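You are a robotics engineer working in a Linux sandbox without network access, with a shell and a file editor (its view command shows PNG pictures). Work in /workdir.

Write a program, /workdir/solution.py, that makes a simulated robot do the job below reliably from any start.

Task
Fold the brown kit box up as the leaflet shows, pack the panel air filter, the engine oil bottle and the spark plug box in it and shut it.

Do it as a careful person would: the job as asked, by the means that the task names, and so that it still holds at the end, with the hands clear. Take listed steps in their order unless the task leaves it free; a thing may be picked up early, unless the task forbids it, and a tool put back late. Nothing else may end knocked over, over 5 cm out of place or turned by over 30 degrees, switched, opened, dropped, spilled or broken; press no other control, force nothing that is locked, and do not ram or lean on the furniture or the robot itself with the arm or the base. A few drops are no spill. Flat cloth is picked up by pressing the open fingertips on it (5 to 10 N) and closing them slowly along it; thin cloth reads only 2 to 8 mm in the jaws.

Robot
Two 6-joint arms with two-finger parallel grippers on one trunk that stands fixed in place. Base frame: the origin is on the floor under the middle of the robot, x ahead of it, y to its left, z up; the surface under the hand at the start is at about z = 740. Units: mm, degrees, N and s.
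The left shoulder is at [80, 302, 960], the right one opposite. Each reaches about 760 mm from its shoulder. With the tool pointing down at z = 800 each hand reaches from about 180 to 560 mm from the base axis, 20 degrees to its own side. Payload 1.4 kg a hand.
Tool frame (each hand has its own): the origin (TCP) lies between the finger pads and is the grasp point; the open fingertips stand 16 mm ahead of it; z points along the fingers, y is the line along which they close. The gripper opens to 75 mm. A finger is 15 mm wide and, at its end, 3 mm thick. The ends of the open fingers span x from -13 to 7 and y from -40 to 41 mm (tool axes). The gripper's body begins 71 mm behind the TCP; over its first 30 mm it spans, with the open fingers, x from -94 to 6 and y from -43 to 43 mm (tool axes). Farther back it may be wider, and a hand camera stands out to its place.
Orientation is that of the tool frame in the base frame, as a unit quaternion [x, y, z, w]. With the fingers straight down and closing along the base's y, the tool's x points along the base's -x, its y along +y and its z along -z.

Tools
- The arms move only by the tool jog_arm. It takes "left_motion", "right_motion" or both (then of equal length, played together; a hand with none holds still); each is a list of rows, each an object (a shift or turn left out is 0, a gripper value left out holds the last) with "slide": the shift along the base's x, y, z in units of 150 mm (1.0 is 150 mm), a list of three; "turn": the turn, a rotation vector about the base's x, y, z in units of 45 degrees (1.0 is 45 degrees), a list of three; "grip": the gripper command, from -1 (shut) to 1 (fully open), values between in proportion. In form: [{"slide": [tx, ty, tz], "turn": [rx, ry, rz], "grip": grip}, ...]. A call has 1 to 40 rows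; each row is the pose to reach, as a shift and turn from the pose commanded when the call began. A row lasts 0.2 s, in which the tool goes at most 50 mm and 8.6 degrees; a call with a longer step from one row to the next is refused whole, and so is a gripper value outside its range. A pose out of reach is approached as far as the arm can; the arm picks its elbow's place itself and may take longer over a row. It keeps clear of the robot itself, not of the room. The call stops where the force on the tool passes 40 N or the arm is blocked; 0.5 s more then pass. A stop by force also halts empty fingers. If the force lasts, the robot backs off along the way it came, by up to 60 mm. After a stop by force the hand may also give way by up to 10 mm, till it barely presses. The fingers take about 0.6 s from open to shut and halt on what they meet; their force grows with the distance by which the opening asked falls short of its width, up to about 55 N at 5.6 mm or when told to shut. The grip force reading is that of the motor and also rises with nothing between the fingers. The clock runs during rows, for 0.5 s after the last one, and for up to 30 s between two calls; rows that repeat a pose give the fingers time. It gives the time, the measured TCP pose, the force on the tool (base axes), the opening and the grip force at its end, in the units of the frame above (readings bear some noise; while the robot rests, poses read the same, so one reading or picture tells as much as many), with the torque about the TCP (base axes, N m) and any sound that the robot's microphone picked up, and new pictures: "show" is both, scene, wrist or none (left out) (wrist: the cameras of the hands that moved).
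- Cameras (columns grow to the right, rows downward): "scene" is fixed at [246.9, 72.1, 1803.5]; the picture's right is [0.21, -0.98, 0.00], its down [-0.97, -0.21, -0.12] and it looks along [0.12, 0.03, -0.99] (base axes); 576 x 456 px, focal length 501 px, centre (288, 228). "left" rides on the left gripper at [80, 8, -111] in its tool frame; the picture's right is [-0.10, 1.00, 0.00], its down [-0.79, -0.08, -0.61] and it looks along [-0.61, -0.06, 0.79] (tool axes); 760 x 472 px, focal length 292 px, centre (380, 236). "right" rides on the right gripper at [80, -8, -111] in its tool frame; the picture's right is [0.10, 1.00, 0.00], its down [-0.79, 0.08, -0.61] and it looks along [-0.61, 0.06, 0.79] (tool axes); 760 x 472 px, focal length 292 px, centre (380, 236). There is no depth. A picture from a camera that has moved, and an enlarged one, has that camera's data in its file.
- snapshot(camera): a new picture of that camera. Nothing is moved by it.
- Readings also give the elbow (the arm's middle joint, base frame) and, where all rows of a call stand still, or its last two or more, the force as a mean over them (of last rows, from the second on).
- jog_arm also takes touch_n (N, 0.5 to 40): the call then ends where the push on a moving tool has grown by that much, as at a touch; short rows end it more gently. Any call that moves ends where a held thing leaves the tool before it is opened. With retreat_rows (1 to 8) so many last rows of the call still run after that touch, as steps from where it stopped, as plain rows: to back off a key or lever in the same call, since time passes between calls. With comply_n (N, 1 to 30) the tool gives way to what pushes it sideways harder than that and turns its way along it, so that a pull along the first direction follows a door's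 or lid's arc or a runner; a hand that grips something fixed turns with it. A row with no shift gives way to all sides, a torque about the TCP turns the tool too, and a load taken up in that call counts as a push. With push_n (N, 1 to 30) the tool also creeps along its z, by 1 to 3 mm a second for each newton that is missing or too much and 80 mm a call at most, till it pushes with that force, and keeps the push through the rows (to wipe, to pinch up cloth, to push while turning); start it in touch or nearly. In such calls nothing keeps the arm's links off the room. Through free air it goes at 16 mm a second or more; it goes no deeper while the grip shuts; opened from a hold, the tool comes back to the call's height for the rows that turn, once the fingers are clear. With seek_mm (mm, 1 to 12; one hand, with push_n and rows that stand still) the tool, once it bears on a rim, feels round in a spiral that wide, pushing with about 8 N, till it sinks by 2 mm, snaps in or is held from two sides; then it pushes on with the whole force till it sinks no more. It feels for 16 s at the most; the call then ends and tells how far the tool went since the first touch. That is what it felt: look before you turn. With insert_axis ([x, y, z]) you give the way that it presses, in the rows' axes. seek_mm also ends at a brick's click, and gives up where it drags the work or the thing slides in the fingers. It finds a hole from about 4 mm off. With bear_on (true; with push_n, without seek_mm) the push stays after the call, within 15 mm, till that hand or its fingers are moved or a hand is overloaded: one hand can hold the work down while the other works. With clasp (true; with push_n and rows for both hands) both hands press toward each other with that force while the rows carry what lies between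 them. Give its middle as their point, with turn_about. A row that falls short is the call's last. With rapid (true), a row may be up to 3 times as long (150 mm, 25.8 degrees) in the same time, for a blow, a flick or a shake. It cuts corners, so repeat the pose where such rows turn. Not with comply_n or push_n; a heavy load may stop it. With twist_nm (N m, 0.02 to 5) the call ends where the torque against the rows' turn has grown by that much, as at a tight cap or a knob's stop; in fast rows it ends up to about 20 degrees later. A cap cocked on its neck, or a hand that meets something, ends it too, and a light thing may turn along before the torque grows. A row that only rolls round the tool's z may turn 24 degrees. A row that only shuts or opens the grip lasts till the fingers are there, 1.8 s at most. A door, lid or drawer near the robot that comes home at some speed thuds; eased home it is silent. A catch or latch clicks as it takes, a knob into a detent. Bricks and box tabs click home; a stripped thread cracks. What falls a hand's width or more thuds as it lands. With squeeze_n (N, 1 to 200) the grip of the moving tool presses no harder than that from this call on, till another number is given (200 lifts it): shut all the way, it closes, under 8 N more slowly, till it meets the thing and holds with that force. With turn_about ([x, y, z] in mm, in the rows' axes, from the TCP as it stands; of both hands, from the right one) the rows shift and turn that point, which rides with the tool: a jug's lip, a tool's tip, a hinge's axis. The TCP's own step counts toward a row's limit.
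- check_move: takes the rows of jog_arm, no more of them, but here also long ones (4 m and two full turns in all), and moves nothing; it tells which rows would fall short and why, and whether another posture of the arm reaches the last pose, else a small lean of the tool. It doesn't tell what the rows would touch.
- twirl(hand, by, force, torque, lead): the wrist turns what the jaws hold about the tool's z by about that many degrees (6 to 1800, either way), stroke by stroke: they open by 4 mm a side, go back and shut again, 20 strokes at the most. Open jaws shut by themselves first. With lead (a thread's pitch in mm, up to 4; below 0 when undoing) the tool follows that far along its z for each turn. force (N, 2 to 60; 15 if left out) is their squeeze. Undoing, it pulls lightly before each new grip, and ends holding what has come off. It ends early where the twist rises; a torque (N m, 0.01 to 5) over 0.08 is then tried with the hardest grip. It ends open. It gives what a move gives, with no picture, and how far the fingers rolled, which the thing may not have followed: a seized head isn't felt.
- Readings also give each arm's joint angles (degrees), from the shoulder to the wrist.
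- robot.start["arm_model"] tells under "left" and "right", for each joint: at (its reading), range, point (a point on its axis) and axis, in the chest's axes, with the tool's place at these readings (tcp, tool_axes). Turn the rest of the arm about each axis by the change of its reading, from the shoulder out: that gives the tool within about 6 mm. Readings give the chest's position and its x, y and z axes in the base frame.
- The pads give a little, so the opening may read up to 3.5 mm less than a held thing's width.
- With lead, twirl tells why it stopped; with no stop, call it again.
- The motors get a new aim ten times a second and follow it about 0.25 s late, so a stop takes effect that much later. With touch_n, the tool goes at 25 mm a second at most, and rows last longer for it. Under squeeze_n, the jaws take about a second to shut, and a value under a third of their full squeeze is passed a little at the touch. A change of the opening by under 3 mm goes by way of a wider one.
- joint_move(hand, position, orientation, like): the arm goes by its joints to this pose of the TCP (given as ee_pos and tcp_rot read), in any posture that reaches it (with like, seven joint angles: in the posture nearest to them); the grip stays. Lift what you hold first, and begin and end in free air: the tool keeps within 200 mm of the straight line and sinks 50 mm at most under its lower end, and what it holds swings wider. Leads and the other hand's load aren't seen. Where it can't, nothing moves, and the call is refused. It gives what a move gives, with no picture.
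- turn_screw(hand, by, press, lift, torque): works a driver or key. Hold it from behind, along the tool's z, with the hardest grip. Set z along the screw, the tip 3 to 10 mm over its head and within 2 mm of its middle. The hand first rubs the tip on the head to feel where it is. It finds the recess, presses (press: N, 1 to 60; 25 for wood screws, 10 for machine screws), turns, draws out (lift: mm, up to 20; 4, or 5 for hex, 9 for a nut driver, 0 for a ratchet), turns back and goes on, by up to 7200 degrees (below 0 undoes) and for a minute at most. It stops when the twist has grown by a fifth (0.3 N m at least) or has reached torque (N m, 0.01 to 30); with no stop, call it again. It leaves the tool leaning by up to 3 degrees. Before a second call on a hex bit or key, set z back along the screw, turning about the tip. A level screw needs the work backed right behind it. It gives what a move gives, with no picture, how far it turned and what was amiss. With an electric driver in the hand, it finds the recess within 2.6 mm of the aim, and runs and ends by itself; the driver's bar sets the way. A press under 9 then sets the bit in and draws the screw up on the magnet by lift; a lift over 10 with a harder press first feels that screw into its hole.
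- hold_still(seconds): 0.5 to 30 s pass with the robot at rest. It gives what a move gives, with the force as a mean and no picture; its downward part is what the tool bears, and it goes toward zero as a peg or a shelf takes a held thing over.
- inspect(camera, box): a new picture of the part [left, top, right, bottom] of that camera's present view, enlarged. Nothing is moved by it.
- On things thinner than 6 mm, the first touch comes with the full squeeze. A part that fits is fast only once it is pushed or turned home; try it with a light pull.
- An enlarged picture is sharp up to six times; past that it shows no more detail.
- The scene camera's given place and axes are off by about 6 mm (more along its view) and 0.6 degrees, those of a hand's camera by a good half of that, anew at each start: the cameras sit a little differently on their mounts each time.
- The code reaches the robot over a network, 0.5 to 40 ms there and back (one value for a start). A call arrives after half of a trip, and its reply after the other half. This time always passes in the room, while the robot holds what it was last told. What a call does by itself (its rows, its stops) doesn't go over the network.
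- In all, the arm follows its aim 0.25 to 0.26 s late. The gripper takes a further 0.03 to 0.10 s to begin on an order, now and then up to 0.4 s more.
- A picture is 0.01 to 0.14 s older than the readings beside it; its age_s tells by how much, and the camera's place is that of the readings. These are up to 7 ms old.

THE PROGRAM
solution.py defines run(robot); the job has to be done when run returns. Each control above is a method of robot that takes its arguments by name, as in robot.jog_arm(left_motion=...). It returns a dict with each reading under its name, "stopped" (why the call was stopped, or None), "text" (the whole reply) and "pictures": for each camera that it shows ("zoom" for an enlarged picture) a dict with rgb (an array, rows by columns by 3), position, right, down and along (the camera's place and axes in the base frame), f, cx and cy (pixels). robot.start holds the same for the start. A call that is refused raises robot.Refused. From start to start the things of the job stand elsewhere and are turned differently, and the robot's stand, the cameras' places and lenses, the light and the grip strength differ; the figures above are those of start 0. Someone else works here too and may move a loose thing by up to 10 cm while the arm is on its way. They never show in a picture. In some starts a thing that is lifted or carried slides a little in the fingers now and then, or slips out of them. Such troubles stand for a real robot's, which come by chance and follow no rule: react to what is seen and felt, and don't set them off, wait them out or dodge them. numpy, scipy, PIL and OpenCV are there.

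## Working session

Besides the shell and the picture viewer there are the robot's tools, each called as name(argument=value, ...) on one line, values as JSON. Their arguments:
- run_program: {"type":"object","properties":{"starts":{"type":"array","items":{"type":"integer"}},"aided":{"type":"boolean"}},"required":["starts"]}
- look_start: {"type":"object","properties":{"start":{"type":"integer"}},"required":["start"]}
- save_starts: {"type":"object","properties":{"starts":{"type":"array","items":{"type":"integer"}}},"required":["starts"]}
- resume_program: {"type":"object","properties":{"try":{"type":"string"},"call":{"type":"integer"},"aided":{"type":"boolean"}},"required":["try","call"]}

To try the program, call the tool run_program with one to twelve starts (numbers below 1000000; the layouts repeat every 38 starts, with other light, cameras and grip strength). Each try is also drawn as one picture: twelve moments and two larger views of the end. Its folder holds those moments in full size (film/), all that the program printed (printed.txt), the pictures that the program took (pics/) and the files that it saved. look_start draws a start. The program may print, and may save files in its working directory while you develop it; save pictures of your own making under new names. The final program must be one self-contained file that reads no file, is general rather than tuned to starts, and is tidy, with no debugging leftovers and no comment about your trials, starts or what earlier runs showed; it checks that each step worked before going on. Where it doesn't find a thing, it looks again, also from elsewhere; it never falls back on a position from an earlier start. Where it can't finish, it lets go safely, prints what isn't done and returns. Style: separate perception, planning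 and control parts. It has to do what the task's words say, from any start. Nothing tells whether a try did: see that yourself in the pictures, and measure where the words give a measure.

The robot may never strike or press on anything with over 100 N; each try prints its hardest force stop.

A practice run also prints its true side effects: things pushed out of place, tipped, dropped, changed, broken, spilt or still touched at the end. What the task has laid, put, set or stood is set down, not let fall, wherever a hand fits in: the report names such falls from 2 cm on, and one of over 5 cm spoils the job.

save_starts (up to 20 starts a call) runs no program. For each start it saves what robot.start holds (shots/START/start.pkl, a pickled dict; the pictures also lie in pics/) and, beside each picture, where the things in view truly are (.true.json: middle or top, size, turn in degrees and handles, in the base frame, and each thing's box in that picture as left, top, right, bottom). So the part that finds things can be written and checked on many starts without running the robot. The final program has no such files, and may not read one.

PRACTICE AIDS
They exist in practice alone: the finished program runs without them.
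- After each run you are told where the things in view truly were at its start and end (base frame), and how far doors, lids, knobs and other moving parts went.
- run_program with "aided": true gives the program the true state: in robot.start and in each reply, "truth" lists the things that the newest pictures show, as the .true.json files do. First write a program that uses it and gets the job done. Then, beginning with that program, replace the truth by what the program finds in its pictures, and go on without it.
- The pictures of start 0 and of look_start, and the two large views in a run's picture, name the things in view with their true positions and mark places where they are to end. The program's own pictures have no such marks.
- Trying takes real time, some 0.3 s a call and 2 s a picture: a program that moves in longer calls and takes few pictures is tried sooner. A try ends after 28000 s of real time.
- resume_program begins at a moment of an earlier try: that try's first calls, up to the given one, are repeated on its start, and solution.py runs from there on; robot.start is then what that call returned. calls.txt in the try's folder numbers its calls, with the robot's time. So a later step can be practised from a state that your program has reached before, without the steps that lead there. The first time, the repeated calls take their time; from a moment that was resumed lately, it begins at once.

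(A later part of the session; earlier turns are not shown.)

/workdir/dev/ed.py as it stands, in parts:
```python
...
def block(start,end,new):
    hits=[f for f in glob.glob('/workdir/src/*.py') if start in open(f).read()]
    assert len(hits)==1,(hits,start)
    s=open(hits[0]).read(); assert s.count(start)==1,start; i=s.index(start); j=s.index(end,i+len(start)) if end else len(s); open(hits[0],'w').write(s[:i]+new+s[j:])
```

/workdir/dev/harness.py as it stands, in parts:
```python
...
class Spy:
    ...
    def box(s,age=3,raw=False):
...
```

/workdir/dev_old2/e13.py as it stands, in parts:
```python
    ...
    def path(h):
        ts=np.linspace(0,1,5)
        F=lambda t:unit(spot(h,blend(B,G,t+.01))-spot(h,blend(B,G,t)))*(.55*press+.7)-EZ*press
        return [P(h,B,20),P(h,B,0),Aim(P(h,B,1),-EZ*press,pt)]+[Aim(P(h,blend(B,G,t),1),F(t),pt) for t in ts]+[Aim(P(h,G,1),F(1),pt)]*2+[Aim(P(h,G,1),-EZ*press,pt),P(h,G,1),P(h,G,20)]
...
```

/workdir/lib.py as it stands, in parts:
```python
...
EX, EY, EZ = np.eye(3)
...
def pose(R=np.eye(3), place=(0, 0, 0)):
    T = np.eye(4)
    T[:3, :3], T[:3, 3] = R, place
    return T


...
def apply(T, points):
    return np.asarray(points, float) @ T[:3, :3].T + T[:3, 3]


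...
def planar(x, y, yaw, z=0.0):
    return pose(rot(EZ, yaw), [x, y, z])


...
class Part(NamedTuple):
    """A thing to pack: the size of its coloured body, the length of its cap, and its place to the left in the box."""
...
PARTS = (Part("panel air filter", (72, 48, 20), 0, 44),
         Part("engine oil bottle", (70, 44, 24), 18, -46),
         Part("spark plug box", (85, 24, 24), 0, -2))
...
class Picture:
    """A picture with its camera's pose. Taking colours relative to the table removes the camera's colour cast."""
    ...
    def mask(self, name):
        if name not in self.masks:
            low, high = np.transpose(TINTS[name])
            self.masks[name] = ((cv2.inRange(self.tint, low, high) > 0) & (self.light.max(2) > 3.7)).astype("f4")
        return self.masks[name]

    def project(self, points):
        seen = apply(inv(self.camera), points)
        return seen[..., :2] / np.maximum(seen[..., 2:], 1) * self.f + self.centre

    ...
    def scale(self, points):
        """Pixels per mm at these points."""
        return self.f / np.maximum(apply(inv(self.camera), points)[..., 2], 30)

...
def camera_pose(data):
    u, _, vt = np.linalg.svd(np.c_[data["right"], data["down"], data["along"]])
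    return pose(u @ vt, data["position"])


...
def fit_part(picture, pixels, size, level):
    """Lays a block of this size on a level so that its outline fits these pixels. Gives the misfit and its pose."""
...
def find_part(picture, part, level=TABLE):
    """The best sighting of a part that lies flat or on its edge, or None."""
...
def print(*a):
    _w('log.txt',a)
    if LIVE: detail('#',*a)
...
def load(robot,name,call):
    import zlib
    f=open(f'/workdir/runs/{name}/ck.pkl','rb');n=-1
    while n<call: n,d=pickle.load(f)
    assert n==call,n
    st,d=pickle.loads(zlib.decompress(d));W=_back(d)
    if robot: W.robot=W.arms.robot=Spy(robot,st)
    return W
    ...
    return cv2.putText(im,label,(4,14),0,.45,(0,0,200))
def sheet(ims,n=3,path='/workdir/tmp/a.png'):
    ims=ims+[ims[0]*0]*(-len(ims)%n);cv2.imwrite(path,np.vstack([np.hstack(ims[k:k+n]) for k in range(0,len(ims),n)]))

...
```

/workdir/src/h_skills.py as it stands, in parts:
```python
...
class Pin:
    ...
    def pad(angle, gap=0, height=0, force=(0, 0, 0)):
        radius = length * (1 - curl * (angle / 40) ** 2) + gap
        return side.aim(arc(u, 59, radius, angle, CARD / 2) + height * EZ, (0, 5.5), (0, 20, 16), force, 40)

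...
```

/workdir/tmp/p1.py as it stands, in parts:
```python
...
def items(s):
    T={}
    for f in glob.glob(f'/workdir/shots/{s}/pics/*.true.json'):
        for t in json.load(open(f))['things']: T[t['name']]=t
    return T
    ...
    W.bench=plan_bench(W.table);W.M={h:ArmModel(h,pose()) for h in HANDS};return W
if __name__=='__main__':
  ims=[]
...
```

run_program(starts=[0,3,9,18,25,37], aided=true)

```text
start 0: the program ran to its end; ended at 122 s after 122 calls; force stops 0; side effects: none; picture: runs/075_start0/film.png
truly, at the start (base frame, mm): brown kit box middle [296.0, 149.0, 741.0], turned -89.0 degrees; panel air filter middle [563.0, 373.0, 750.0], turned 110.0 degrees; brown kit box inside top [300.0, 149.0, 743.0], turned -89.0 degrees; engine oil bottle middle [460.0, -225.0, 752.0], turned -126.0 degrees; spark plug box middle [435.0, 350.0, 752.0], turned 119.0 degrees; brown kit box left inner wall middle [294.0, 336.0, 741.0], turned to 0.0 degrees (shut 90.0, open 0.0); brown kit box left wall top middle [295.0, 304.0, 741.0], turned to 0.0 degrees (shut 90.0, open 0.0); brown kit box right wall top middle [298.0, -6.0, 741.0], turned to 0.0 degrees (shut 90.0, open 0.0); brown kit box right outer wall middle [298.0, 26.0, 741.0], turned to -0.0 degrees (shut 90.0, open 0.0); brown kit box right inner wall middle [298.0, -38.0, 741.0], turned to 0.0 degrees (shut 90.0, open 0.0); brown kit box left outer wall middle [295.0, 271.0, 741.0], turned to -0.0 degrees (shut 90.0, open 0.0); brown kit box right front ear middle [211.0, 32.0, 741.0], turned to -0.0 degrees (shut 90.0, open 0.0); brown kit box left front ear middle [208.0, 264.0, 741.0], turned to -0.0 degrees (shut 90.0, open 0.0); brown kit box left back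 ear middle [382.0, 266.0, 741.0], turned to 0.0 degrees (shut 90.0, open 0.0); brown kit box right back ear middle [384.0, 34.0, 741.0], turned to 0.0 degrees (shut 90.0, open 0.0); brown kit box front wall middle [209.0, 148.0, 741.0], turned to -0.0 degrees (shut 90.0, open 0.0)
truly, at the end (base frame, mm): brown kit box middle [414.0, -3.0, 742.0], turned 179.0 degrees; panel air filter middle [563.0, 373.0, 750.0], turned 110.0 degrees; brown kit box inside top [413.0, -7.0, 743.0], turned 179.0 degrees; engine oil bottle middle [570.0, -343.0, 752.0], turned 178.0 degrees; spark plug box middle [414.0, 448.0, 752.0], turned -168.0 degrees; brown kit box tuck flap middle [408.0, -260.0, 742.0], turned to 0.1 degrees (shut 90.0, open 0.0); brown kit box right lid wing middle [307.0, -177.0, 742.0], turned to 0.1 degrees (shut 90.0, open 0.0); brown kit box lid middle [410.0, -178.0, 742.0], turned to 0.0 degrees (shut 90.0, open 0.0); brown kit box right front ear middle [299.0, 86.0, 742.0], turned to 0.3 degrees (shut 90.0, open 0.0); brown kit box right back ear middle [296.0, -88.0, 742.0], turned to 0.4 degrees (shut 90.0, open 0.0)
truly, parts that move: brown kit box left inner wall turns from 90 (shut) to 0 (open) degrees: 0 at the start, 0 to 0 on the way, -0 at the end; brown kit box left wall top turns from 90 (shut) to 0 (open) degrees: 0 at the start, 0 to 0.2 on the way, 0.1 at the end; brown kit box right wall top turns from 90 (shut) to 0 (open) degrees: 0 at the start, 0 to 0 on the way, 0 at the end; brown kit box right outer wall turns from 90 (shut) to 0 (open) degrees: -0 at the start, -0 to -0 on the way, 0 at the end; brown kit box right inner wall turns from 90 (shut) to 0 (open) degrees: 0 at the start, 0 to 0 on the way, -0 at the end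; brown kit box left outer wall turns from 90 (shut) to 0 (open) degrees: -0 at the start, -0 to -0 on the way, -0 at the end; brown kit box right front ear turns from 90 (shut) to 0 (open) degrees: -0 at the start, -0 to 0.3 on the way, 0.3 at the end; brown kit box left front ear turns from 90 (shut) to 0 (open) degrees: -0 at the start, -0 to 1 on the way, -0 at the end

start 3: the program ran to its end; ended at 76 s after 96 calls; force stops 0; side effects: none; picture: runs/075_start3/film.png
truly, at the start (base frame, mm): brown kit box middle [272.0, 66.0, 741.0], turned -81.0 degrees; panel air filter middle [427.0, 298.0, 750.0], turned -12.0 degrees; brown kit box inside top [276.0, 66.0, 743.0], turned -81.0 degrees; engine oil bottle middle [490.0, -231.0, 752.0], turned 171.0 degrees; spark plug box middle [324.0, 475.0, 752.0], turned 63.0 degrees; brown kit box right outer wall middle [292.0, -55.0, 741.0], turned to -0.0 degrees (shut 90.0, open 0.0); brown kit box right wall top middle [297.0, -87.0, 741.0], turned to 0.0 degrees (shut 90.0, open 0.0); brown kit box right front ear middle [206.0, -63.0, 741.0], turned to -0.0 degrees (shut 90.0, open 0.0); brown kit box right inner wall middle [303.0, -119.0, 741.0], turned to 0.0 degrees (shut 90.0, open 0.0); brown kit box right back ear middle [377.0, -35.0, 741.0], turned to 0.0 degrees (shut 90.0, open 0.0); brown kit box front wall middle [186.0, 51.0, 741.0], turned to 0.0 degrees (shut 90.0, open 0.0); brown kit box back wall middle [359.0, 80.0, 741.0], turned to -0.0 degrees (shut 90.0, open 0.0); brown kit box left inner wall middle [242.0, 250.0, 741.0], turned to 0.0 degrees (shut 90.0, open 0.0); brown kit box left wall top middle [247.0, 218.0, 741.0], turned to 0.0 degrees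 (shut 90.0, open 0.0); brown kit box left back ear middle [339.0, 194.0, 741.0], turned to 0.0 degrees (shut 90.0, open 0.0); brown kit box left outer wall middle [252.0, 186.0, 741.0], turned to -0.0 degrees (shut 90.0, open 0.0)
truly, at the end (base frame, mm): brown kit box middle [272.0, 66.0, 741.0], turned -81.0 degrees; panel air filter middle [443.0, 470.0, 750.0], turned 13.0 degrees; brown kit box inside top [276.0, 66.0, 743.0], turned -81.0 degrees; engine oil bottle middle [490.0, -231.0, 752.0], turned 171.0 degrees; spark plug box middle [324.0, 475.0, 752.0], turned 63.0 degrees; brown kit box left inner wall middle [242.0, 250.0, 741.0], turned to 0.0 degrees (shut 90.0, open 0.0); brown kit box left wall top middle [247.0, 218.0, 741.0], turned to 0.0 degrees (shut 90.0, open 0.0); brown kit box left outer wall middle [252.0, 186.0, 741.0], turned to -0.0 degrees (shut 90.0, open 0.0); brown kit box left back ear middle [339.0, 194.0, 741.0], turned to 0.0 degrees (shut 90.0, open 0.0); brown kit box left front ear middle [168.0, 166.0, 741.0], turned to -0.0 degrees (shut 90.0, open 0.0); brown kit box left lid wing middle [429.0, 196.0, 741.0], turned to 0.0 degrees (shut 90.0, open 0.0); brown kit box right inner wall middle [303.0, -119.0, 741.0], turned to 0.0 degrees (shut 90.0, open 0.0); brown kit box right wall top middle [297.0, -87.0, 741.0], turned to 0.0 degrees (shut 90.0, open 0.0); brown kit box right front ear middle [206.0, -63.0, 741.0], turned to -0.0 degrees (shut 90.0, open 0.0)
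truly, parts that move: brown kit box right outer wall turns from 90 (shut) to 0 (open) degrees: -0 at the start, -0 to -0 on the way, -0 at the end; brown kit box right wall top turns from 90 (shut) to 0 (open) degrees: 0 at the start, 0 to 0 on the way, 0 at the end; brown kit box right front ear turns from 90 (shut) to 0 (open) degrees: -0 at the start, -0 to -0 on the way, -0 at the end; brown kit box right inner wall turns from 90 (shut) to 0 (open) degrees: 0 at the start, 0 to 0 on the way, 0 at the end; brown kit box right back ear turns from 90 (shut) to 0 (open) degrees: 0 at the start, 0 to 0 on the way, 0 at the end; brown kit box front wall turns from 90 (shut) to 0 (open) degrees: 0 at the start, 0 to 0 on the way, 0 at the end; brown kit box back wall turns from 90 (shut) to 0 (open) degrees: -0 at the start, -0 to -0 on the way, -0 at the end; brown kit box left inner wall turns from 90 (shut) to 0 (open) degrees: 0 at the start, 0 to 0 on the way, 0 at the end

start 9: the program ran to its end; ended at 88 s after 105 calls; force stops 0; side effects: none; picture: runs/075_start9/film.png
truly, at the start (base frame, mm): brown kit box middle [463.0, 31.0, 741.0], turned -121.0 degrees; panel air filter middle [358.0, 297.0, 750.0], turned 96.0 degrees; brown kit box inside top [467.0, 29.0, 743.0], turned -121.0 degrees; engine oil bottle middle [567.0, -331.0, 752.0], turned -145.0 degrees; spark plug box middle [698.0, 150.0, 752.0], turned -91.0 degrees; brown kit box right inner wall middle [368.0, -129.0, 741.0], turned to 0.0 degrees (shut 90.0, open 0.0); brown kit box right wall top middle [384.0, -102.0, 741.0], turned to 0.0 degrees (shut 90.0, open 0.0); brown kit box right front ear middle [330.0, -24.0, 741.0], turned to -0.0 degrees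 (shut 90.0, open 0.0); brown kit box right outer wall middle [401.0, -74.0, 741.0], turned to -0.0 degrees (shut 90.0, open 0.0); brown kit box front wall middle [388.0, 76.0, 741.0], turned to 0.0 degrees (shut 90.0, open 0.0); brown kit box right back ear middle [479.0, -113.0, 741.0], turned to 0.0 degrees (shut 90.0, open 0.0); brown kit box left front ear middle [448.0, 175.0, 741.0], turned to -0.0 degrees (shut 90.0, open 0.0); brown kit box back wall middle [539.0, -14.0, 741.0], turned to -0.0 degrees (shut 90.0, open 0.0); brown kit box right lid wing middle [562.0, -148.0, 741.0], turned to 0.0 degrees (shut 90.0, open 0.0); brown kit box left outer wall middle [526.0, 136.0, 741.0], turned to -0.0 degrees (shut 90.0, open 0.0); brown kit box left wall top middle [543.0, 164.0, 741.0], turned to 0.0 degrees (shut 90.0, open 0.0)
truly, at the end (base frame, mm): brown kit box middle [428.0, 22.0, 741.0], turned -106.0 degrees; panel air filter middle [390.0, 463.0, 750.0], turned -166.0 degrees; brown kit box inside top [432.0, 20.0, 743.0], turned -106.0 degrees; engine oil bottle middle [567.0, -331.0, 752.0], turned -145.0 degrees; spark plug box middle [545.0, 191.0, 752.0], turned -103.0 degrees; brown kit box right inner wall middle [378.0, -158.0, 742.0], turned to -0.0 degrees (shut 90.0, open 0.0); brown kit box left front ear middle [376.0, 157.0, 742.0], turned to 0.0 degrees (shut 90.0, open 0.0); brown kit box right wall top middle [386.0, -127.0, 742.0], turned to -0.0 degrees (shut 90.0, open 0.0); brown kit box left inner wall middle [479.0, 201.0, 742.0], turned to -0.0 degrees (shut 90.0, open 0.0); brown kit box left wall top middle [470.0, 171.0, 742.0], turned to 0.0 degrees (shut 90.0, open 0.0); brown kit box right outer wall middle [395.0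, -96.0, 742.0], turned to 0.0 degrees (shut 90.0, open 0.0); brown kit box right front ear middle [313.0, -67.0, 742.0], turned to 0.0 degrees (shut 90.0, open 0.0)
truly, parts that move: brown kit box right inner wall turns from 90 (shut) to 0 (open) degrees: 0 at the start, 0 to 0 on the way, -0 at the end; brown kit box right wall top turns from 90 (shut) to 0 (open) degrees: 0 at the start, 0 to 0 on the way, -0 at the end; brown kit box right front ear turns from 90 (shut) to 0 (open) degrees: -0 at the start, -0 to -0 on the way, 0 at the end; brown kit box right outer wall turns from 90 (shut) to 0 (open) degrees: -0 at the start, -0 to -0 on the way, 0 at the end; brown kit box front wall turns from 90 (shut) to 0 (open) degrees: 0 at the start, 0 to 0 on the way, -0 at the end; brown kit box right back ear turns from 90 (shut) to 0 (open) degrees: 0 at the start, 0 to 0 on the way, 0 at the end; brown kit box left front ear turns from 90 (shut) to 0 (open) degrees: -0 at the start, -0 to -0 on the way, 0 at the end; brown kit box back wall turns from 90 (shut) to 0 (open) degrees: -0 at the start, -0 to -0 on the way, -0 at the end

start 18: the program ran to its end; ended at 19 s after 19 calls; force stops 0; side effects: none; picture: runs/075_start18/film.png
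truly, at the start (base frame, mm): brown kit box middle [253.0, -5.0, 741.0], turned -81.0 degrees; panel air filter middle [394.0, 252.0, 750.0], turned -98.0 degrees; brown kit box inside top [257.0, -4.0, 743.0], turned -81.0 degrees; engine oil bottle middle [339.0, -368.0, 752.0], turned 71.0 degrees; spark plug box middle [292.0, 254.0, 752.0], turned -62.0 degrees; brown kit box right back ear middle [357.0, -105.0, 741.0], turned to 0.0 degrees (shut 90.0, open 0.0); brown kit box right outer wall middle [273.0, -126.0, 741.0], turned to -0.0 degrees (shut 90.0, open 0.0); brown kit box right wall top middle [278.0, -158.0, 741.0], turned to 0.0 degrees (shut 90.0, open 0.0); brown kit box right inner wall middle [283.0, -189.0, 741.0], turned to 0.0 degrees (shut 90.0, open 0.0); brown kit box back wall middle [340.0, 9.0, 741.0], turned to -0.0 degrees (shut 90.0, open 0.0); brown kit box right lid wing middle [443.0, -79.0, 741.0], turned to 0.0 degrees (shut 90.0, open 0.0); brown kit box right front ear middle [186.0, -133.0, 741.0], turned to -0.0 degrees (shut 90.0, open 0.0); brown kit box left back ear middle [320.0, 124.0, 741.0], turned to 0.0 degrees (shut 90.0, open 0.0); brown kit box lid middle [425.0, 23.0, 741.0], turned to -0.0 degrees (shut 90.0, open 0.0); brown kit box left wall top middle [228.0, 148.0, 741.0], turned to 0.0 degrees (shut 90.0, open 0.0); brown kit box front wall middle [166.0, -19.0, 741.0], turned to 0.0 degrees (shut 90.0, open 0.0)
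truly, at the end (base frame, mm): brown kit box middle [253.0, -5.0, 741.0], turned -81.0 degrees; panel air filter middle [394.0, 252.0, 750.0], turned -98.0 degrees; brown kit box inside top [257.0, -4.0, 743.0], turned -81.0 degrees; engine oil bottle middle [339.0, -368.0, 752.0], turned 71.0 degrees; spark plug box middle [292.0, 254.0, 752.0], turned -62.0 degrees; brown kit box right inner wall middle [283.0, -189.0, 741.0], turned to 0.0 degrees (shut 90.0, open 0.0); brown kit box left inner wall middle [223.0, 179.0, 741.0], turned to 0.0 degrees (shut 90.0, open 0.0); brown kit box right wall top middle [278.0, -158.0, 741.0], turned to 0.0 degrees (shut 90.0, open 0.0); brown kit box left wall top middle [228.0, 148.0, 741.0], turned to 0.0 degrees (shut 90.0, open 0.0); brown kit box right front ear middle [186.0, -133.0, 741.0], turned to -0.0 degrees (shut 90.0, open 0.0); brown kit box right outer wall middle [273.0, -126.0, 741.0], turned to -0.0 degrees (shut 90.0, open 0.0); brown kit box left outer wall middle [233.0, 116.0, 741.0], turned to -0.0 degrees (shut 90.0, open 0.0); brown kit box left back ear middle [320.0, 124.0, 741.0], turned to 0.0 degrees (shut 90.0, open 0.0); brown kit box right back ear middle [357.0, -105.0, 741.0], turned to 0.0 degrees (shut 90.0, open 0.0); brown kit box left front ear middle [148.0, 96.0, 741.0], turned to -0.0 degrees (shut 90.0, open 0.0); brown kit box left lid wing middle [409.0, 125.0, 741.0], turned to 0.0 degrees (shut 90.0, open 0.0)
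truly, parts that move: brown kit box right back ear turns from 90 (shut) to 0 (open) degrees: 0 at the start, 0 to 0 on the way, 0 at the end; brown kit box right outer wall turns from 90 (shut) to 0 (open) degrees: -0 at the start, -0 to -0 on the way, -0 at the end; brown kit box right wall top turns from 90 (shut) to 0 (open) degrees: 0 at the start, 0 to 0 on the way, 0 at the end; brown kit box right inner wall turns from 90 (shut) to 0 (open) degrees: 0 at the start, 0 to 0 on the way, 0 at the end; brown kit box back wall turns from 90 (shut) to 0 (open) degrees: -0 at the start, -0 to -0 on the way, -0 at the end; brown kit box right lid wing turns from 90 (shut) to 0 (open) degrees: 0 at the start, 0 to 0 on the way, 0 at the end; brown kit box right front ear turns from 90 (shut) to 0 (open) degrees: -0 at the start, -0 to -0 on the way, -0 at the end; brown kit box left back ear turns from 90 (shut) to 0 (open) degrees: 0 at the start, 0 to 0 on the way, 0 at the end

start 25: the program ran to its end; ended at 107 s after 137 calls; force stops 0; side effects: none; picture: runs/075_start25/film.png
truly, at the start (base frame, mm): brown kit box middle [418.0, -51.0, 741.0], turned -137.0 degrees; panel air filter middle [671.0, 37.0, 750.0], turned 94.0 degrees; brown kit box inside top [421.0, -54.0, 743.0], turned -137.0 degrees; engine oil bottle middle [327.0, -282.0, 752.0], turned -142.0 degrees; spark plug box middle [518.0, 201.0, 752.0], turned -127.0 degrees; brown kit box front wall middle [358.0, 13.0, 741.0], turned to 0.0 degrees (shut 90.0, open 0.0); brown kit box left front ear middle [442.0, 92.0, 741.0], turned to -0.0 degrees (shut 90.0, open 0.0); brown kit box right front ear middle [274.0, -68.0, 741.0], turned to -0.0 degrees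 (shut 90.0, open 0.0); brown kit box right inner wall middle [283.0, -179.0, 741.0], turned to 0.0 degrees (shut 90.0, open 0.0); brown kit box left outer wall middle [507.0, 33.0, 741.0], turned to -0.0 degrees (shut 90.0, open 0.0); brown kit box right wall top middle [306.0, -158.0, 741.0], turned to 0.0 degrees (shut 90.0, open 0.0); brown kit box right outer wall middle [329.0, -135.0, 741.0], turned to -0.0 degrees (shut 90.0, open 0.0); brown kit box left wall top middle [530.0, 56.0, 741.0], turned to 0.0 degrees (shut 90.0, open 0.0); brown kit box right back ear middle [393.0, -194.0, 741.0], turned to 0.0 degrees (shut 90.0, open 0.0); brown kit box left inner wall middle [553.0, 77.0, 741.0], turned to 0.0 degrees (shut 90.0, open 0.0); brown kit box back wall middle [479.0, -115.0, 741.0], turned to -0.0 degrees (shut 90.0, open 0.0)
truly, at the end (base frame, mm): brown kit box middle [418.0, -51.0, 741.0], turned -137.0 degrees; panel air filter middle [671.0, 37.0, 750.0], turned 94.0 degrees; brown kit box inside top [421.0, -54.0, 743.0], turned -137.0 degrees; engine oil bottle middle [327.0, -282.0, 752.0], turned -142.0 degrees; spark plug box middle [518.0, 201.0, 752.0], turned -127.0 degrees; brown kit box right inner wall middle [283.0, -179.0, 741.0], turned to 0.0 degrees (shut 90.0, open 0.0); brown kit box right back ear middle [393.0, -194.0, 741.0], turned to 0.0 degrees (shut 90.0, open 0.0); brown kit box right wall top middle [306.0, -158.0, 741.0], turned to 0.0 degrees (shut 90.0, open 0.0); brown kit box right lid wing middle [464.0, -250.0, 741.0], turned to 0.0 degrees (shut 90.0, open 0.0); brown kit box right outer wall middle [329.0, -135.0, 741.0], turned to -0.0 degrees (shut 90.0, open 0.0); box leaflet middle [645.0, -404.0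, 873.0], turned -136.0 degrees; brown kit box right front ear middle [274.0, -68.0, 741.0], turned to -0.0 degrees (shut 90.0, open 0.0)
truly, parts that move: brown kit box front wall turns from 90 (shut) to 0 (open) degrees: 0 at the start, 0 to 0 on the way, 0 at the end; brown kit box left front ear turns from 90 (shut) to 0 (open) degrees: -0 at the start, -0 to -0 on the way, -0 at the end; brown kit box right front ear turns from 90 (shut) to 0 (open) degrees: -0 at the start, -0 to -0 on the way, -0 at the end; brown kit box right inner wall turns from 90 (shut) to 0 (open) degrees: 0 at the start, 0 to 0 on the way, 0 at the end; brown kit box left outer wall turns from 90 (shut) to 0 (open) degrees: -0 at the start, -0 to -0 on the way, -0 at the end; brown kit box right wall top turns from 90 (shut) to 0 (open) degrees: 0 at the start, 0 to 0 on the way, 0 at the end; brown kit box right outer wall turns from 90 (shut) to 0 (open) degrees: -0 at the start, -0 to -0 on the way, -0 at the end; brown kit box left wall top turns from 90 (shut) to 0 (open) degrees: 0 at the start, 0 to 0 on the way, 0 at the end

start 37: the program ran to its end; ended at 95 s after 112 calls; force stops 0; side effects: none; picture: runs/075_start37/film.png
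truly, at the start (base frame, mm): brown kit box middle [426.0, -120.0, 741.0], turned -72.0 degrees; panel air filter middle [604.0, 187.0, 750.0], turned 66.0 degrees; brown kit box inside top [429.0, -119.0, 743.0], turned -72.0 degrees; engine oil bottle middle [424.0, -390.0, 752.0], turned 33.0 degrees; spark plug box middle [412.0, 183.0, 752.0], turned -122.0 degrees; brown kit box front wall middle [342.0, -148.0, 741.0], turned to 0.0 degrees (shut 90.0, open 0.0); brown kit box right front ear middle [380.0, -257.0, 741.0], turned to -0.0 degrees (shut 90.0, open 0.0); brown kit box right outer wall middle [464.0, -236.0, 741.0], turned to -0.0 degrees (shut 90.0, open 0.0); brown kit box right wall top middle [475.0, -267.0, 741.0], turned to 0.0 degrees (shut 90.0, open 0.0); brown kit box left front ear middle [307.0, -37.0, 741.0], turned to -0.0 degrees (shut 90.0, open 0.0); brown kit box right inner wall middle [485.0, -297.0, 741.0], turned to 0.0 degrees (shut 90.0, open 0.0); brown kit box back wall middle [509.0, -92.0, 741.0], turned to -0.0 degrees (shut 90.0, open 0.0); brown kit box left outer wall middle [387.0, -4.0, 741.0], turned to -0.0 degrees (shut 90.0, open 0.0); brown kit box right back ear middle [545.0, -203.0, 741.0], turned to 0.0 degrees (shut 90.0, open 0.0); brown kit box left wall top middle [377.0, 27.0, 741.0], turned to 0.0 degrees (shut 90.0, open 0.0); brown kit box left back ear middle [471.0, 17.0, 741.0], turned to 0.0 degrees (shut 90.0, open 0.0)
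truly, at the end (base frame, mm): brown kit box middle [426.0, -120.0, 741.0], turned -72.0 degrees; panel air filter middle [604.0, 187.0, 750.0], turned 66.0 degrees; brown kit box inside top [429.0, -119.0, 743.0], turned -72.0 degrees; engine oil bottle middle [374.0, -532.0, 752.0], turned -18.0 degrees; spark plug box middle [567.0, 299.0, 752.0], turned -180.0 degrees; brown kit box right front ear middle [380.0, -257.0, 741.0], turned to -0.0 degrees (shut 90.0, open 0.0); brown kit box right inner wall middle [485.0, -297.0, 741.0], turned to 0.0 degrees (shut 90.0, open 0.0); brown kit box right wall top middle [475.0, -267.0, 741.0], turned to 0.0 degrees (shut 90.0, open 0.0); brown kit box right outer wall middle [464.0, -236.0, 741.0], turned to -0.0 degrees (shut 90.0, open 0.0); brown kit box front wall middle [342.0, -148.0, 741.0], turned to 0.0 degrees (shut 90.0, open 0.0)
truly, parts that move: brown kit box front wall turns from 90 (shut) to 0 (open) degrees: 0 at the start, 0 to 0 on the way, 0 at the end; brown kit box right front ear turns from 90 (shut) to 0 (open) degrees: -0 at the start, -0 to -0 on the way, -0 at the end; brown kit box right outer wall turns from 90 (shut) to 0 (open) degrees: -0 at the start, -0 to -0 on the way, -0 at the end; brown kit box right wall top turns from 90 (shut) to 0 (open) degrees: 0 at the start, 0 to 0 on the way, 0 at the end; brown kit box left front ear turns from 90 (shut) to 0 (open) degrees: -0 at the start, -0 to -0 on the way, -0 at the end; brown kit box right inner wall turns from 90 (shut) to 0 (open) degrees: 0 at the start, 0 to 0 on the way, 0 at the end; brown kit box back wall turns from 90 (shut) to 0 (open) degrees: -0 at the start, -0 to -0 on the way, -0 at the end; brown kit box left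 outer wall turns from 90 (shut) to 0 (open) degrees: -0 at the start, -0 to -0 on the way, -0 at the end
```

```bash
cd /workdir; ./lg 6
```

```text
== runs/075_start0
frame (-1.3,0.5,0.6) box (293.4,152.2,-88.9) bench 410.0 425.0
61 50s move the spark plug box aside
 true (293.4,152.2,-88.9) 
77 66s move the engine oil bottle aside
 true (293.4,152.2,-88.9) 
93 80s slide the blank between the hands
 true (371.4,71.8,-144.9) 
108 104s slide the blank between the hands
 true (412.3,1.2,179.4) 
121 122s pry the front wall off the table
The box is folded, packed and shut.
end call 121 clock 122 real 188
== runs/075_start18
Not done: it found no way there; nothing moved.
end call 18 clock 19 real 23
== runs/075_start25
frame (-11.3,-2.1,0.4) box (407.0,-50.3,-136.1) bench 410.0 425.0
61 52s move the engine oil bottle aside
Trying to move the engine oil bottle aside: the engine oil bottle isn't under the hand
 true (407.0,-50.3,-136.1) 
73 61s move the engine oil bottle aside
Trying to move the engine oil bottle aside: the engine oil bottle isn't under the hand
 true (407.0,-50.3,-136.1) 
85 69s move the engine oil bottle aside
Trying to move the engine oil bottle aside: the engine oil bottle isn't under the hand
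 true (407.0,-50.3,-136.1) 
97 78s move the engine oil bottle aside
Trying to move the engine oil bottle aside: the engine oil bottle isn't under the hand
 true (407.0,-50.3,-136.1) 
109 86s move the engine oil bottle aside
Trying to move the engine oil bottle aside: the engine oil bottle isn't under the hand
 true (407.0,-50.3,-136.1) 
124 98s move the engine oil bottle aside
Trying to move the engine oil bottle aside: the engine oil bottle isn't under the hand
 true (407.0,-50.3,-136.1) 
136 106s move the engine oil bottle aside
Not done: could not move the engine oil bottle aside.
end call 136 clock 106 real 160
== runs/075_start3
frame (-8.6,-0.2,-0.3) box (263.9,64.4,-80.9) bench 380.0 425.0
61 49s move the panel air filter aside
 true (264.0,64.4,-80.9) 
Not done: the engine oil bottle isn't seen.
end call 95 clock 76 real 113
== runs/075_start37
frame (4.6,1.6,-0.1) box (430.2,-119.4,-71.8) bench 410.0 425.0
61 50s move the spark plug box aside
 true (430.4,-119.5,-71.9) 
77 66s move the engine oil bottle aside
 true (430.4,-119.5,-71.9) 
Not done: the engine oil bottle isn't seen.
end call 111 clock 95 real 141
== runs/075_start9
frame (8.0,-2.4,-0.9) box (471.8,21.0,-121.7) bench 410.0 425.0
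61 50s move the panel air filter aside
 true (471.8,21.0,-121.7) 
77 65s move the spark plug box aside
 true (436.3,12.2,-106.7) 
Not done: the spark plug box isn't seen.
end call 104 clock 88 real 142
```

```bash
cd /workdir; ls runs/075_start25/pics | tr '\n' ' ' | cut -c1-900; echo; cat runs/075_start25/pics/$(ls runs/075_start25/pics | grep -m1 'zoom.json'); cat > dev/mont.py <<'E'
import sys,cv2,numpy as np,glob
def mont(F,n=3,w=460,path='/workdir/tmp/a.png'):
    I=[cv2.imread(f) if isinstance(f,str) else f for f in F];h=int(w*.7);O=[]
    for f,i in zip(F,I):
        s=min(w/i.shape[1],h/i.shape[0]);i=cv2.resize(i,None,fx=s,fy=s,interpolation=cv2.INTER_AREA);i=np.pad(i,((0,h-i.shape[0]),(0,w-i.shape[1]),(0,0)))
        O.append(cv2.putText(i,f.replace('runs/','').replace('/pics','').replace('.png','')[-28:],(4,14),0,.5,(0,0,255),1) if isinstance(f,str) else i)
    O+=[O[0]*0]*(-len(O)%n);cv2.imwrite(path,np.vstack([np.hstack(O[k:k+n]) for k in range(0,len(O),n)]))
if __name__=='__main__': mont(sys.argv[3:],int(sys.argv[1]),int(sys.argv[2]))
E
for s in 3 9 37; do ls runs/075_start$s/pics/*.png | tail -12 | xargs -n1 basename | tr '\n' ' '; echo; done
```

```text
000_left.json 000_left.png 000_right.json 000_right.png 000_scene.json 000_scene.png 003_scene.json 003_scene.png 004_zoom.json 004_zoom.png 007_left.json 007_left.png 011_left.json 011_left.png 014_left.json 014_left.png 018_left.json 018_left.png 021_left.json 021_left.png 025_left.json 025_left.png 028_left.json 028_left.png 032_left.json 032_left.png 035_right.json 035_right.png 039_right.json 039_right.png 042_right.json 042_right.png 046_right.json 046_right.png 049_right.json 049_right.png 053_right.json 053_right.png 056_right.json 056_right.png 060_right.json 060_right.png 063_scene.json 063_scene.png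 064_zoom.json 064_zoom.png 065_zoom.json 065_zoom.png 066_zoom.json 066_zoom.png 067_scene.json 067_scene.png 068_left.json 068_left.png 069_right.json 069_right.png 072_right.json 072_right.png 078_zoom.json 078_zoom.png 079_zoom.json 079_zoom.png 080_zoom.json 080_zoom.png 081_zo

{"position": [383.6, 78.4, 1787.2], "right": [-0.4488, -0.8936, 0.0], "down": [-0.8889, 0.4464, -0.103], "along": [0.0921, -0.0462, -0.9947], "f": 991.9, "cx": 189.8, "cy": 266.0, "age_s": 0.047}085_zoom.png 086_zoom.png 087_zoom.png 089_right.png 092_right.png 094_right.png 096_right.png 100_left.png 102_left.png 104_left.png 106_left.png 109_zoom.png 
096_zoom.png 097_zoom.png 098_zoom.png 100_left.png 102_left.png 105_left.png 107_left.png 110_right.png 113_right.png 115_right.png 117_right.png 119_zoom.png 
104_zoom.png 105_zoom.png 106_zoom.png 108_right.png 110_right.png 112_right.png 115_right.png 118_left.png 120_left.png 123_left.png 125_left.png 127_zoom.png 
```

```bash
cd /workdir; R=runs/075_start; python3 dev/mont.py 3 500 ${R}25/pics/{067_scene,072_right,069_right}.png ${R}3/pics/{087_zoom,092_right}.png ${R}9/pics/{097_zoom,100_left}.png ${R}37/pics/{106_zoom,108_right}.png; grep -h leaflet -A12 shots/*/pics/*.true.json | head -c 600; sed -n '/spark/,$p' ${R}9/detail.txt | head -20
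```

```text
# 77 65s move the spark plug box aside
78 pull_part SW l[164 230 59]F[5 1 -1]o55.4 
79 pull_part l[165 229 60]F[1 0 -1]o0.0 
80 pull_part l[36 191 58]F[-2 0 1]o0.0 x=428 y=22 yaw=-106 plug[545 191 752]-103t0
81 rest SW 
# true (436.3,12.2,-106.7) 
87 seek SW 
89 seek SW 
91 seek SW l[-45 74 253]F[-3 0 -1]o0.0 
93 seek SW 
95 rest SW 
96 seek SW r[-60 366 254]F[0 0 0]o75.0 
98 seek SW r[170 302 256]F[0 0 -1]o75.0 
100 seek SW r[9 111 252]F[0 -2 2]o75.0 
102 seek SW 
104 rest SW 
# Not done: the spark plug box isn't seen.
# end call 104 clock 88 real 142
```

View /workdir/tmp/a.png

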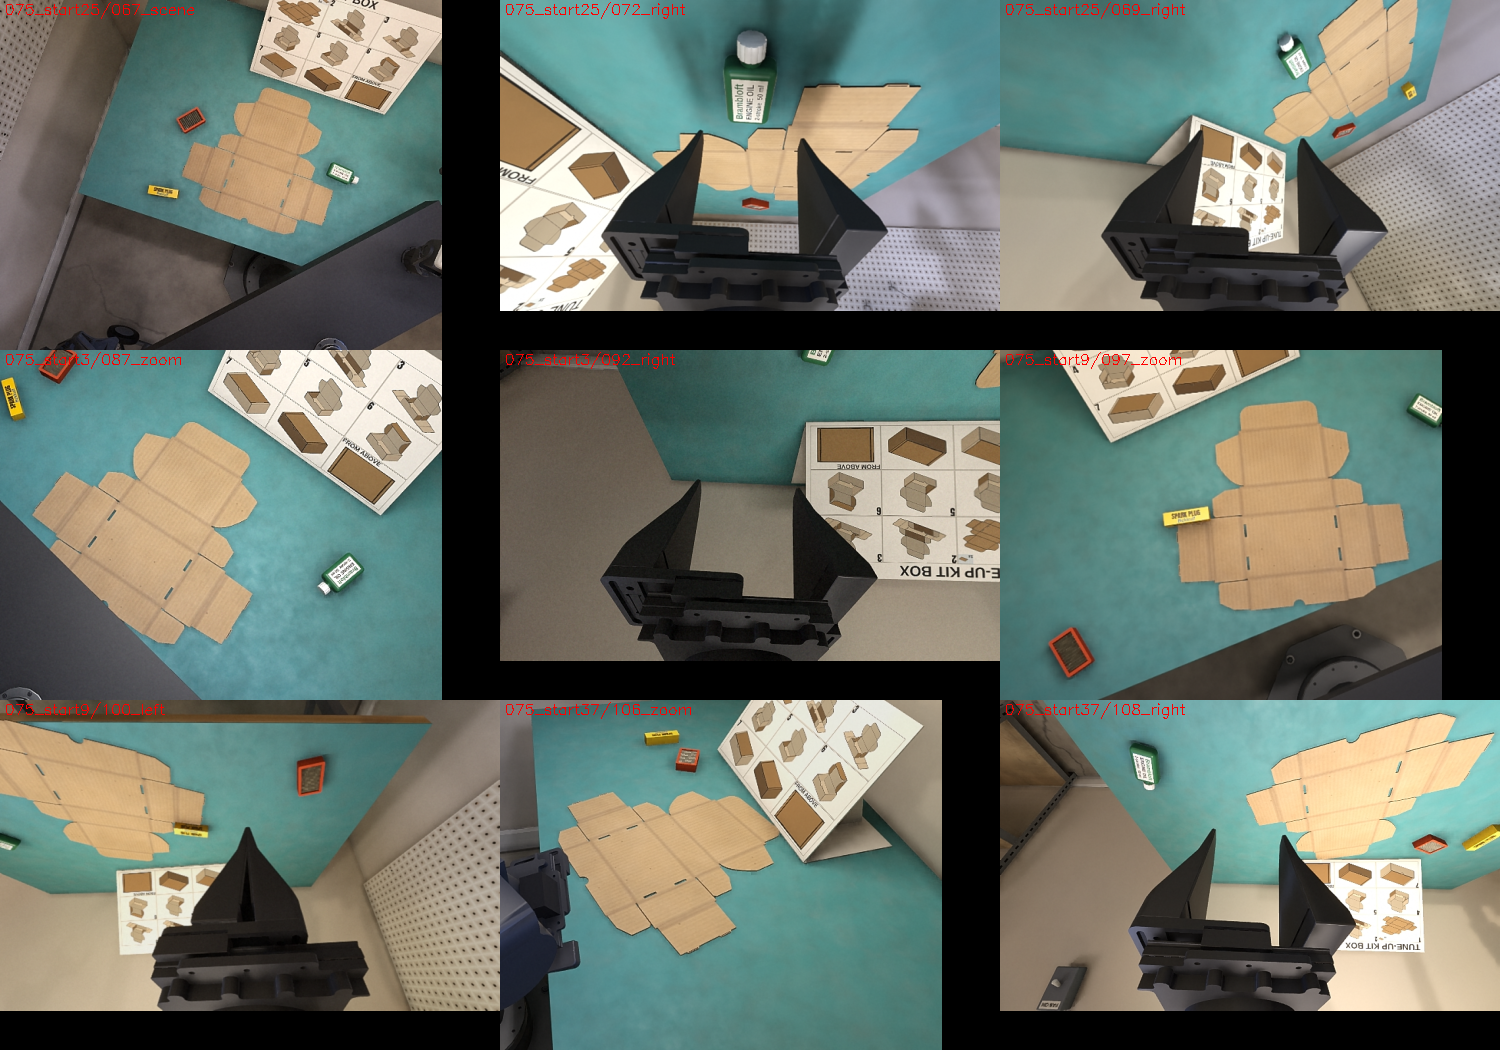

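```bash
cd /workdir; cat > tmp/p2.py <<'E'
import sys;sys.path.insert(0,'/workdir')
from lib import *
import json,glob
from dev.mont import mont
def pic(f):
    d=json.load(open(f.replace('.png','.json')));d['rgb']=cv2.imread(f)[...,::-1];return Picture(d,camera_pose(d))
if __name__=='__main__':
  ims=[]
  for f,k,c in (('25/pics/072_right',1,(380,125)),('3/pics/087_zoom',1,(445,292)),('9/pics/097_zoom',2,(242,217)),('37/pics/108_right',1,(222,98))):
    p=pic('runs/075_start'+f+'.png');m=p.mask(PARTS[k].name);r=90 if '072' in f else 45;sl=np.s_[c[1]-r:c[1]+r,c[0]-r:c[0]+r]
    ims+=[p.data['rgb'][sl][...,::-1].copy(),np.uint8(np.dstack([p.mask('table')*120,m*255,p.mask('white')*200+p.mask('card')*55])[sl]),np.uint8((p.tint[sl][...,:1]*128+128).clip(0,255)).repeat(3,2),np.uint8((p.tint[sl][...,1:]*128+190).clip(0,255)).repeat(3,2)]
    print(find_part(p,PARTS[k]))
  mont(ims,4,300)
E
python3 tmp/p2.py
```

```text
Sighting(misfit=np.float64(3.0059593607319055), pose=array([[0.8, -0.6, 0. , 337.6],
 [0.6, 0.8, 0. , -270. ],
 [0. , 0. , 1. , 740. ],
 [0. , 0. , 0. , 1. ]]), size=array([88, 44, 24]))
None
None
None
```

View /workdir/tmp/a.png

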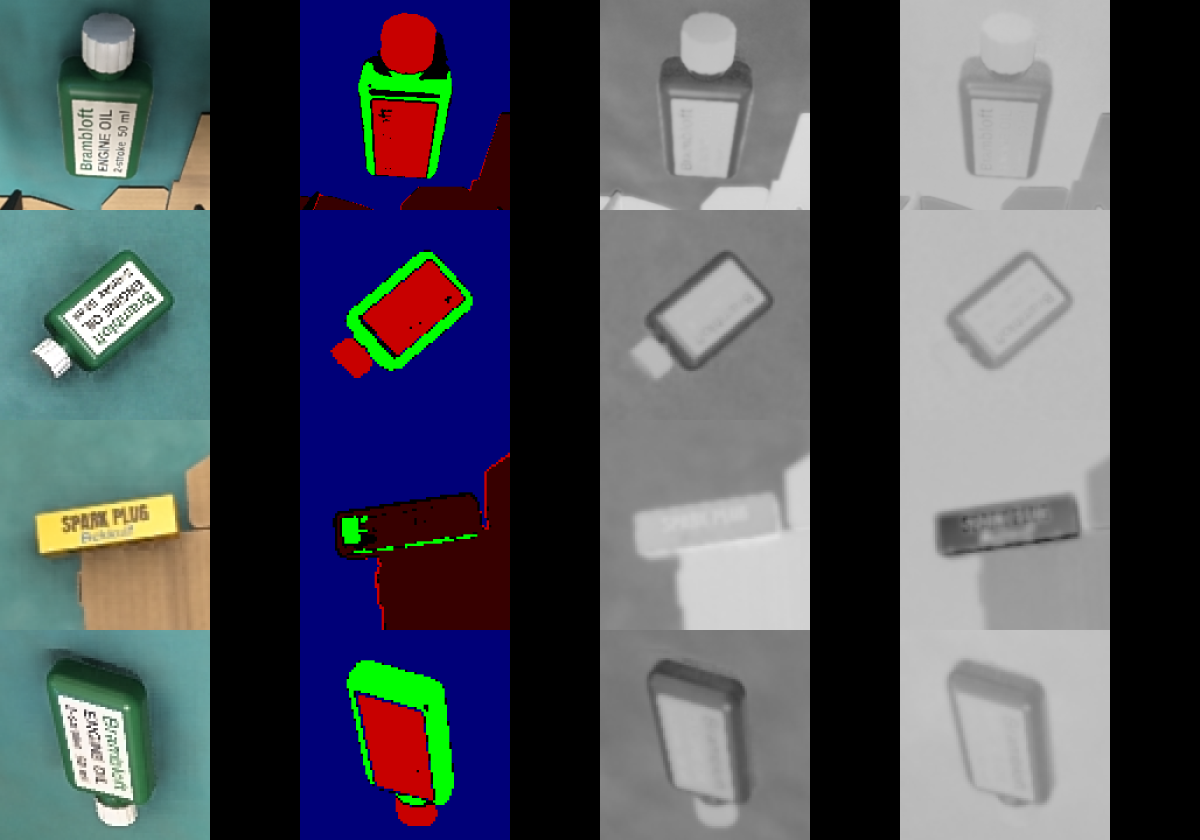

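```bash
cd /workdir; ./ed <<'E'
block('# Ranges of log(red','CELL =','''# Ranges of log(red / green), of log(blue / green) and of their sum, counted from the table's own colour.
TINTS = {"table": ((-0.25, 0.25), (-0.16, 0.2), (-9, 9)),
         "card": ((0.42, 0.95), (-0.7, -0.13), (0.08, 9)),
         "white": ((0.25, 0.65), (-0.12, 0.2), (-9, 9)),
         "panel air filter": ((1.0, 9), (-1.2, 0), (0.4, 9)),
         "engine oil bottle": ((-9, 0.05), (-1.2, -0.19), (-9, 9)),
         "spark plug box": ((0.3, 1.1), (-9, -0.4), (-9, 0))}
''')
sub('''        self.tint = chroma - (np.median(chroma[teal], axis=0) if teal.mean() > 0.02 else np.float32([-0.42, -0.03]))
''','''        chroma -= np.median(chroma[teal], axis=0) if teal.mean() > 0.02 else np.float32([-0.42, -0.03])
        self.tint = np.dstack([chroma, chroma.sum(2)])
''')
sub('def fit_part(picture, pixels, size, level):','def fit_part(picture, pixels, size, rounding, level):')
sub('Lays a block of this size on a level so that its outline fits these pixels. Gives the misfit and its pose.','Lays a rounded block on a level so that its outline fits these pixels. Gives the misfit and its pose.')
sub('''np.array(list(itertools.product((-0.5, 0.5), (-0.5, 0.5), (0.1, 1)))) * size''','''list(itertools.product((-1, 1), repeat=3)) * (np.divide(size, 2) - rounding) + size[2] / 2 * EZ''')
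sub('''        return ((picture.project(apply(planar(*x, level), corners)) @ directions).max(0) - extent) / scale
''','''        placed = apply(planar(*x, level), corners)
        outline = picture.project(placed) @ directions + rounding * picture.scale(placed)[:, None]
        return (outline.max(0) - extent) / scale
''')
sub('fit_part(picture, pixels, size, level)','fit_part(picture, pixels, size, part.rounding, level)')
block('    """A thing to pack:',None,'''    """A thing to pack: its coloured body, the length of its cap, and its place to the left in the box."""
    name: str
    size: tuple
    rounding: float
    cap: float
    slot: float


PARTS = (Part("panel air filter", (72, 48, 20), 3, 0, 44),
         Part("engine oil bottle", (70, 44, 24), 9, 18, -46),
         Part("spark plug box", (85, 24, 24), 1, 0, -2))


''')
E
./mk ''; cat > tmp/p3.py <<'E'
from p2 import *
import p1
D={p:[] for p in PARTS}
for s in (0,3,9,25,37):
  T=p1.items(s)
  for f in sorted(glob.glob(f'/workdir/runs/075_start{s}/pics/*.png')):
    n=int(f.split('/')[-1][:3])
    if not(64<=n<=72 or n in(7,35)): continue
    P=pic(f)
    for p in PARTS:
        c=P.project(np.array(T[p.name]['centre']));m=cv2.morphologyEx(P.mask(p.name),cv2.MORPH_OPEN,np.ones((2,2),'u1'))*P.mask(p.name)
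        _,L,st,ce=cv2.connectedComponentsWithStats(cv2.dilate(m.astype('u1'),np.ones((7,7),'u1')))
        ks=[k for k in range(1,len(st)) if np.hypot(*(ce[k]-c))<30 and st[k,4]>300 and min(st[k,:2])>0 and (st[k,:2]+st[k,2:4]<m.shape[::-1]).all()]
        if ks: D[p].append((P,cv2.convexHull(cv2.findNonZero(m*(L==ks[0]))).reshape(-1,2)))
for p in PARTS:
    print(p.name,len(D[p]))
    for dl in (-3,-1.5,0,2):
      for dw in (-2,0):
        print(dl,dw,*[f"r{r}:{np.percentile([fit_part(P,px,np.add(p.size,[dl,dw,0]),r,740)[0] for P,px in D[p]],[50,85]).round(1)}" for r in ((6,8,10,12) if p.cap else (0,2,4,6))])
E
cd tmp; python3 p3.py; cat log.txt; rm -f log.txt detail.txt; cd ..; sed -i "s|^LIVE=.*|LIVE=not re.fullmatch('/workdir(/tmp\|/dev)?',os.getcwd())|" dev/harness.py
```

```text
panel air filter 34
-3 -2 r0:[2.3 4.4] r2:[1.8 3.5] r4:[1.1 3.4] r6:[1.9 4.1]
-3 0 r0:[2.7 4.5] r2:[1.9 3.6] r4:[1.5 3.2] r6:[1.5 3.8]
-1.5 -2 r0:[2.6 4.6] r2:[1.8 3.7] r4:[1.3 3.4] r6:[1.5 3.6]
-1.5 0 r0:[3. 4.8] r2:[2.3 3.8] r4:[1.6 3.4] r6:[1.1 3.3]
0 -2 r0:[2.7 4.8] r2:[2.2 3.9] r4:[1.6 3.5] r6:[1.2 3.2]
0 0 r0:[3.3 5. ] r2:[2.5 4. ] r4:[1.8 3.3] r6:[1.3 3.4]
2 -2 r0:[3.2 5.1] r2:[2.5 4.2] r4:[1.9 3.5] r6:[1.5 3.3]
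2 0 r0:[3.8 5.3] r2:[2.9 4.5] r4:[2.3 3.5] r6:[1.7 3.4]
engine oil bottle 27
-3 -2 r6:[1.8 5.9] r8:[1.8 5.3] r10:[2.1 5.3] r12:[2.9 5. ]
-3 0 r6:[2.4 5.9] r8:[1.6 5.6] r10:[2.2 5.1] r12:[2.6 5.1]
-1.5 -2 r6:[2.1 5.8] r8:[1.3 5.4] r10:[2.1 4.8] r12:[2.4 4.9]
-1.5 0 r6:[2.6 5.8] r8:[1.7 5.7] r10:[1.7 5. ] r12:[2.2 5.2]
0 -2 r6:[2.4 5.7] r8:[1.7 5.5] r10:[1.7 4.8] r12:[2.1 5. ]
0 0 r6:[2.7 5.9] r8:[2. 5.8] r10:[1.4 5.1] r12:[1.9 5.1]
2 -2 r6:[2.7 5.9] r8:[1.9 5.6] r10:[1.4 5. ] r12:[1.9 4.7]
2 0 r6:[3.1 6.2] r8:[2.4 5.7] r10:[1.9 5.2] r12:[1.7 4.6]
spark plug box 33
-3 -2 r0:[1.2 2.2] r2:[1.5 2.5] r4:[2.1 3.6] r6:[3.1 4.7]
-3 0 r0:[1.5 2.5] r2:[1.3 2.4] r4:[1.8 3.1] r6:[2.6 4.3]
-1.5 -2 r0:[1.3 2.1] r2:[1.2 2.1] r4:[1.8 3.1] r6:[2.6 4.4]
-1.5 0 r0:[1.7 2.6] r2:[1.1 2.2] r4:[1.3 2.7] r6:[2.1 3.9]
0 -2 r0:[1.6 2.3] r2:[1.1 2.3] r4:[1.5 2.6] r6:[2.2 4. ]
0 0 r0:[2. 2.7] r2:[1.2 2. ] r4:[1.1 2.4] r6:[1.9 3.5]
2 -2 r0:[2. 2.7] r2:[1.2 2.1] r4:[1.3 2.3] r6:[2. 3.4]
2 0 r0:[2.4 3.1] r2:[1.5 2.4] r4:[1.1 2.2] r6:[1.5 2.9]
```

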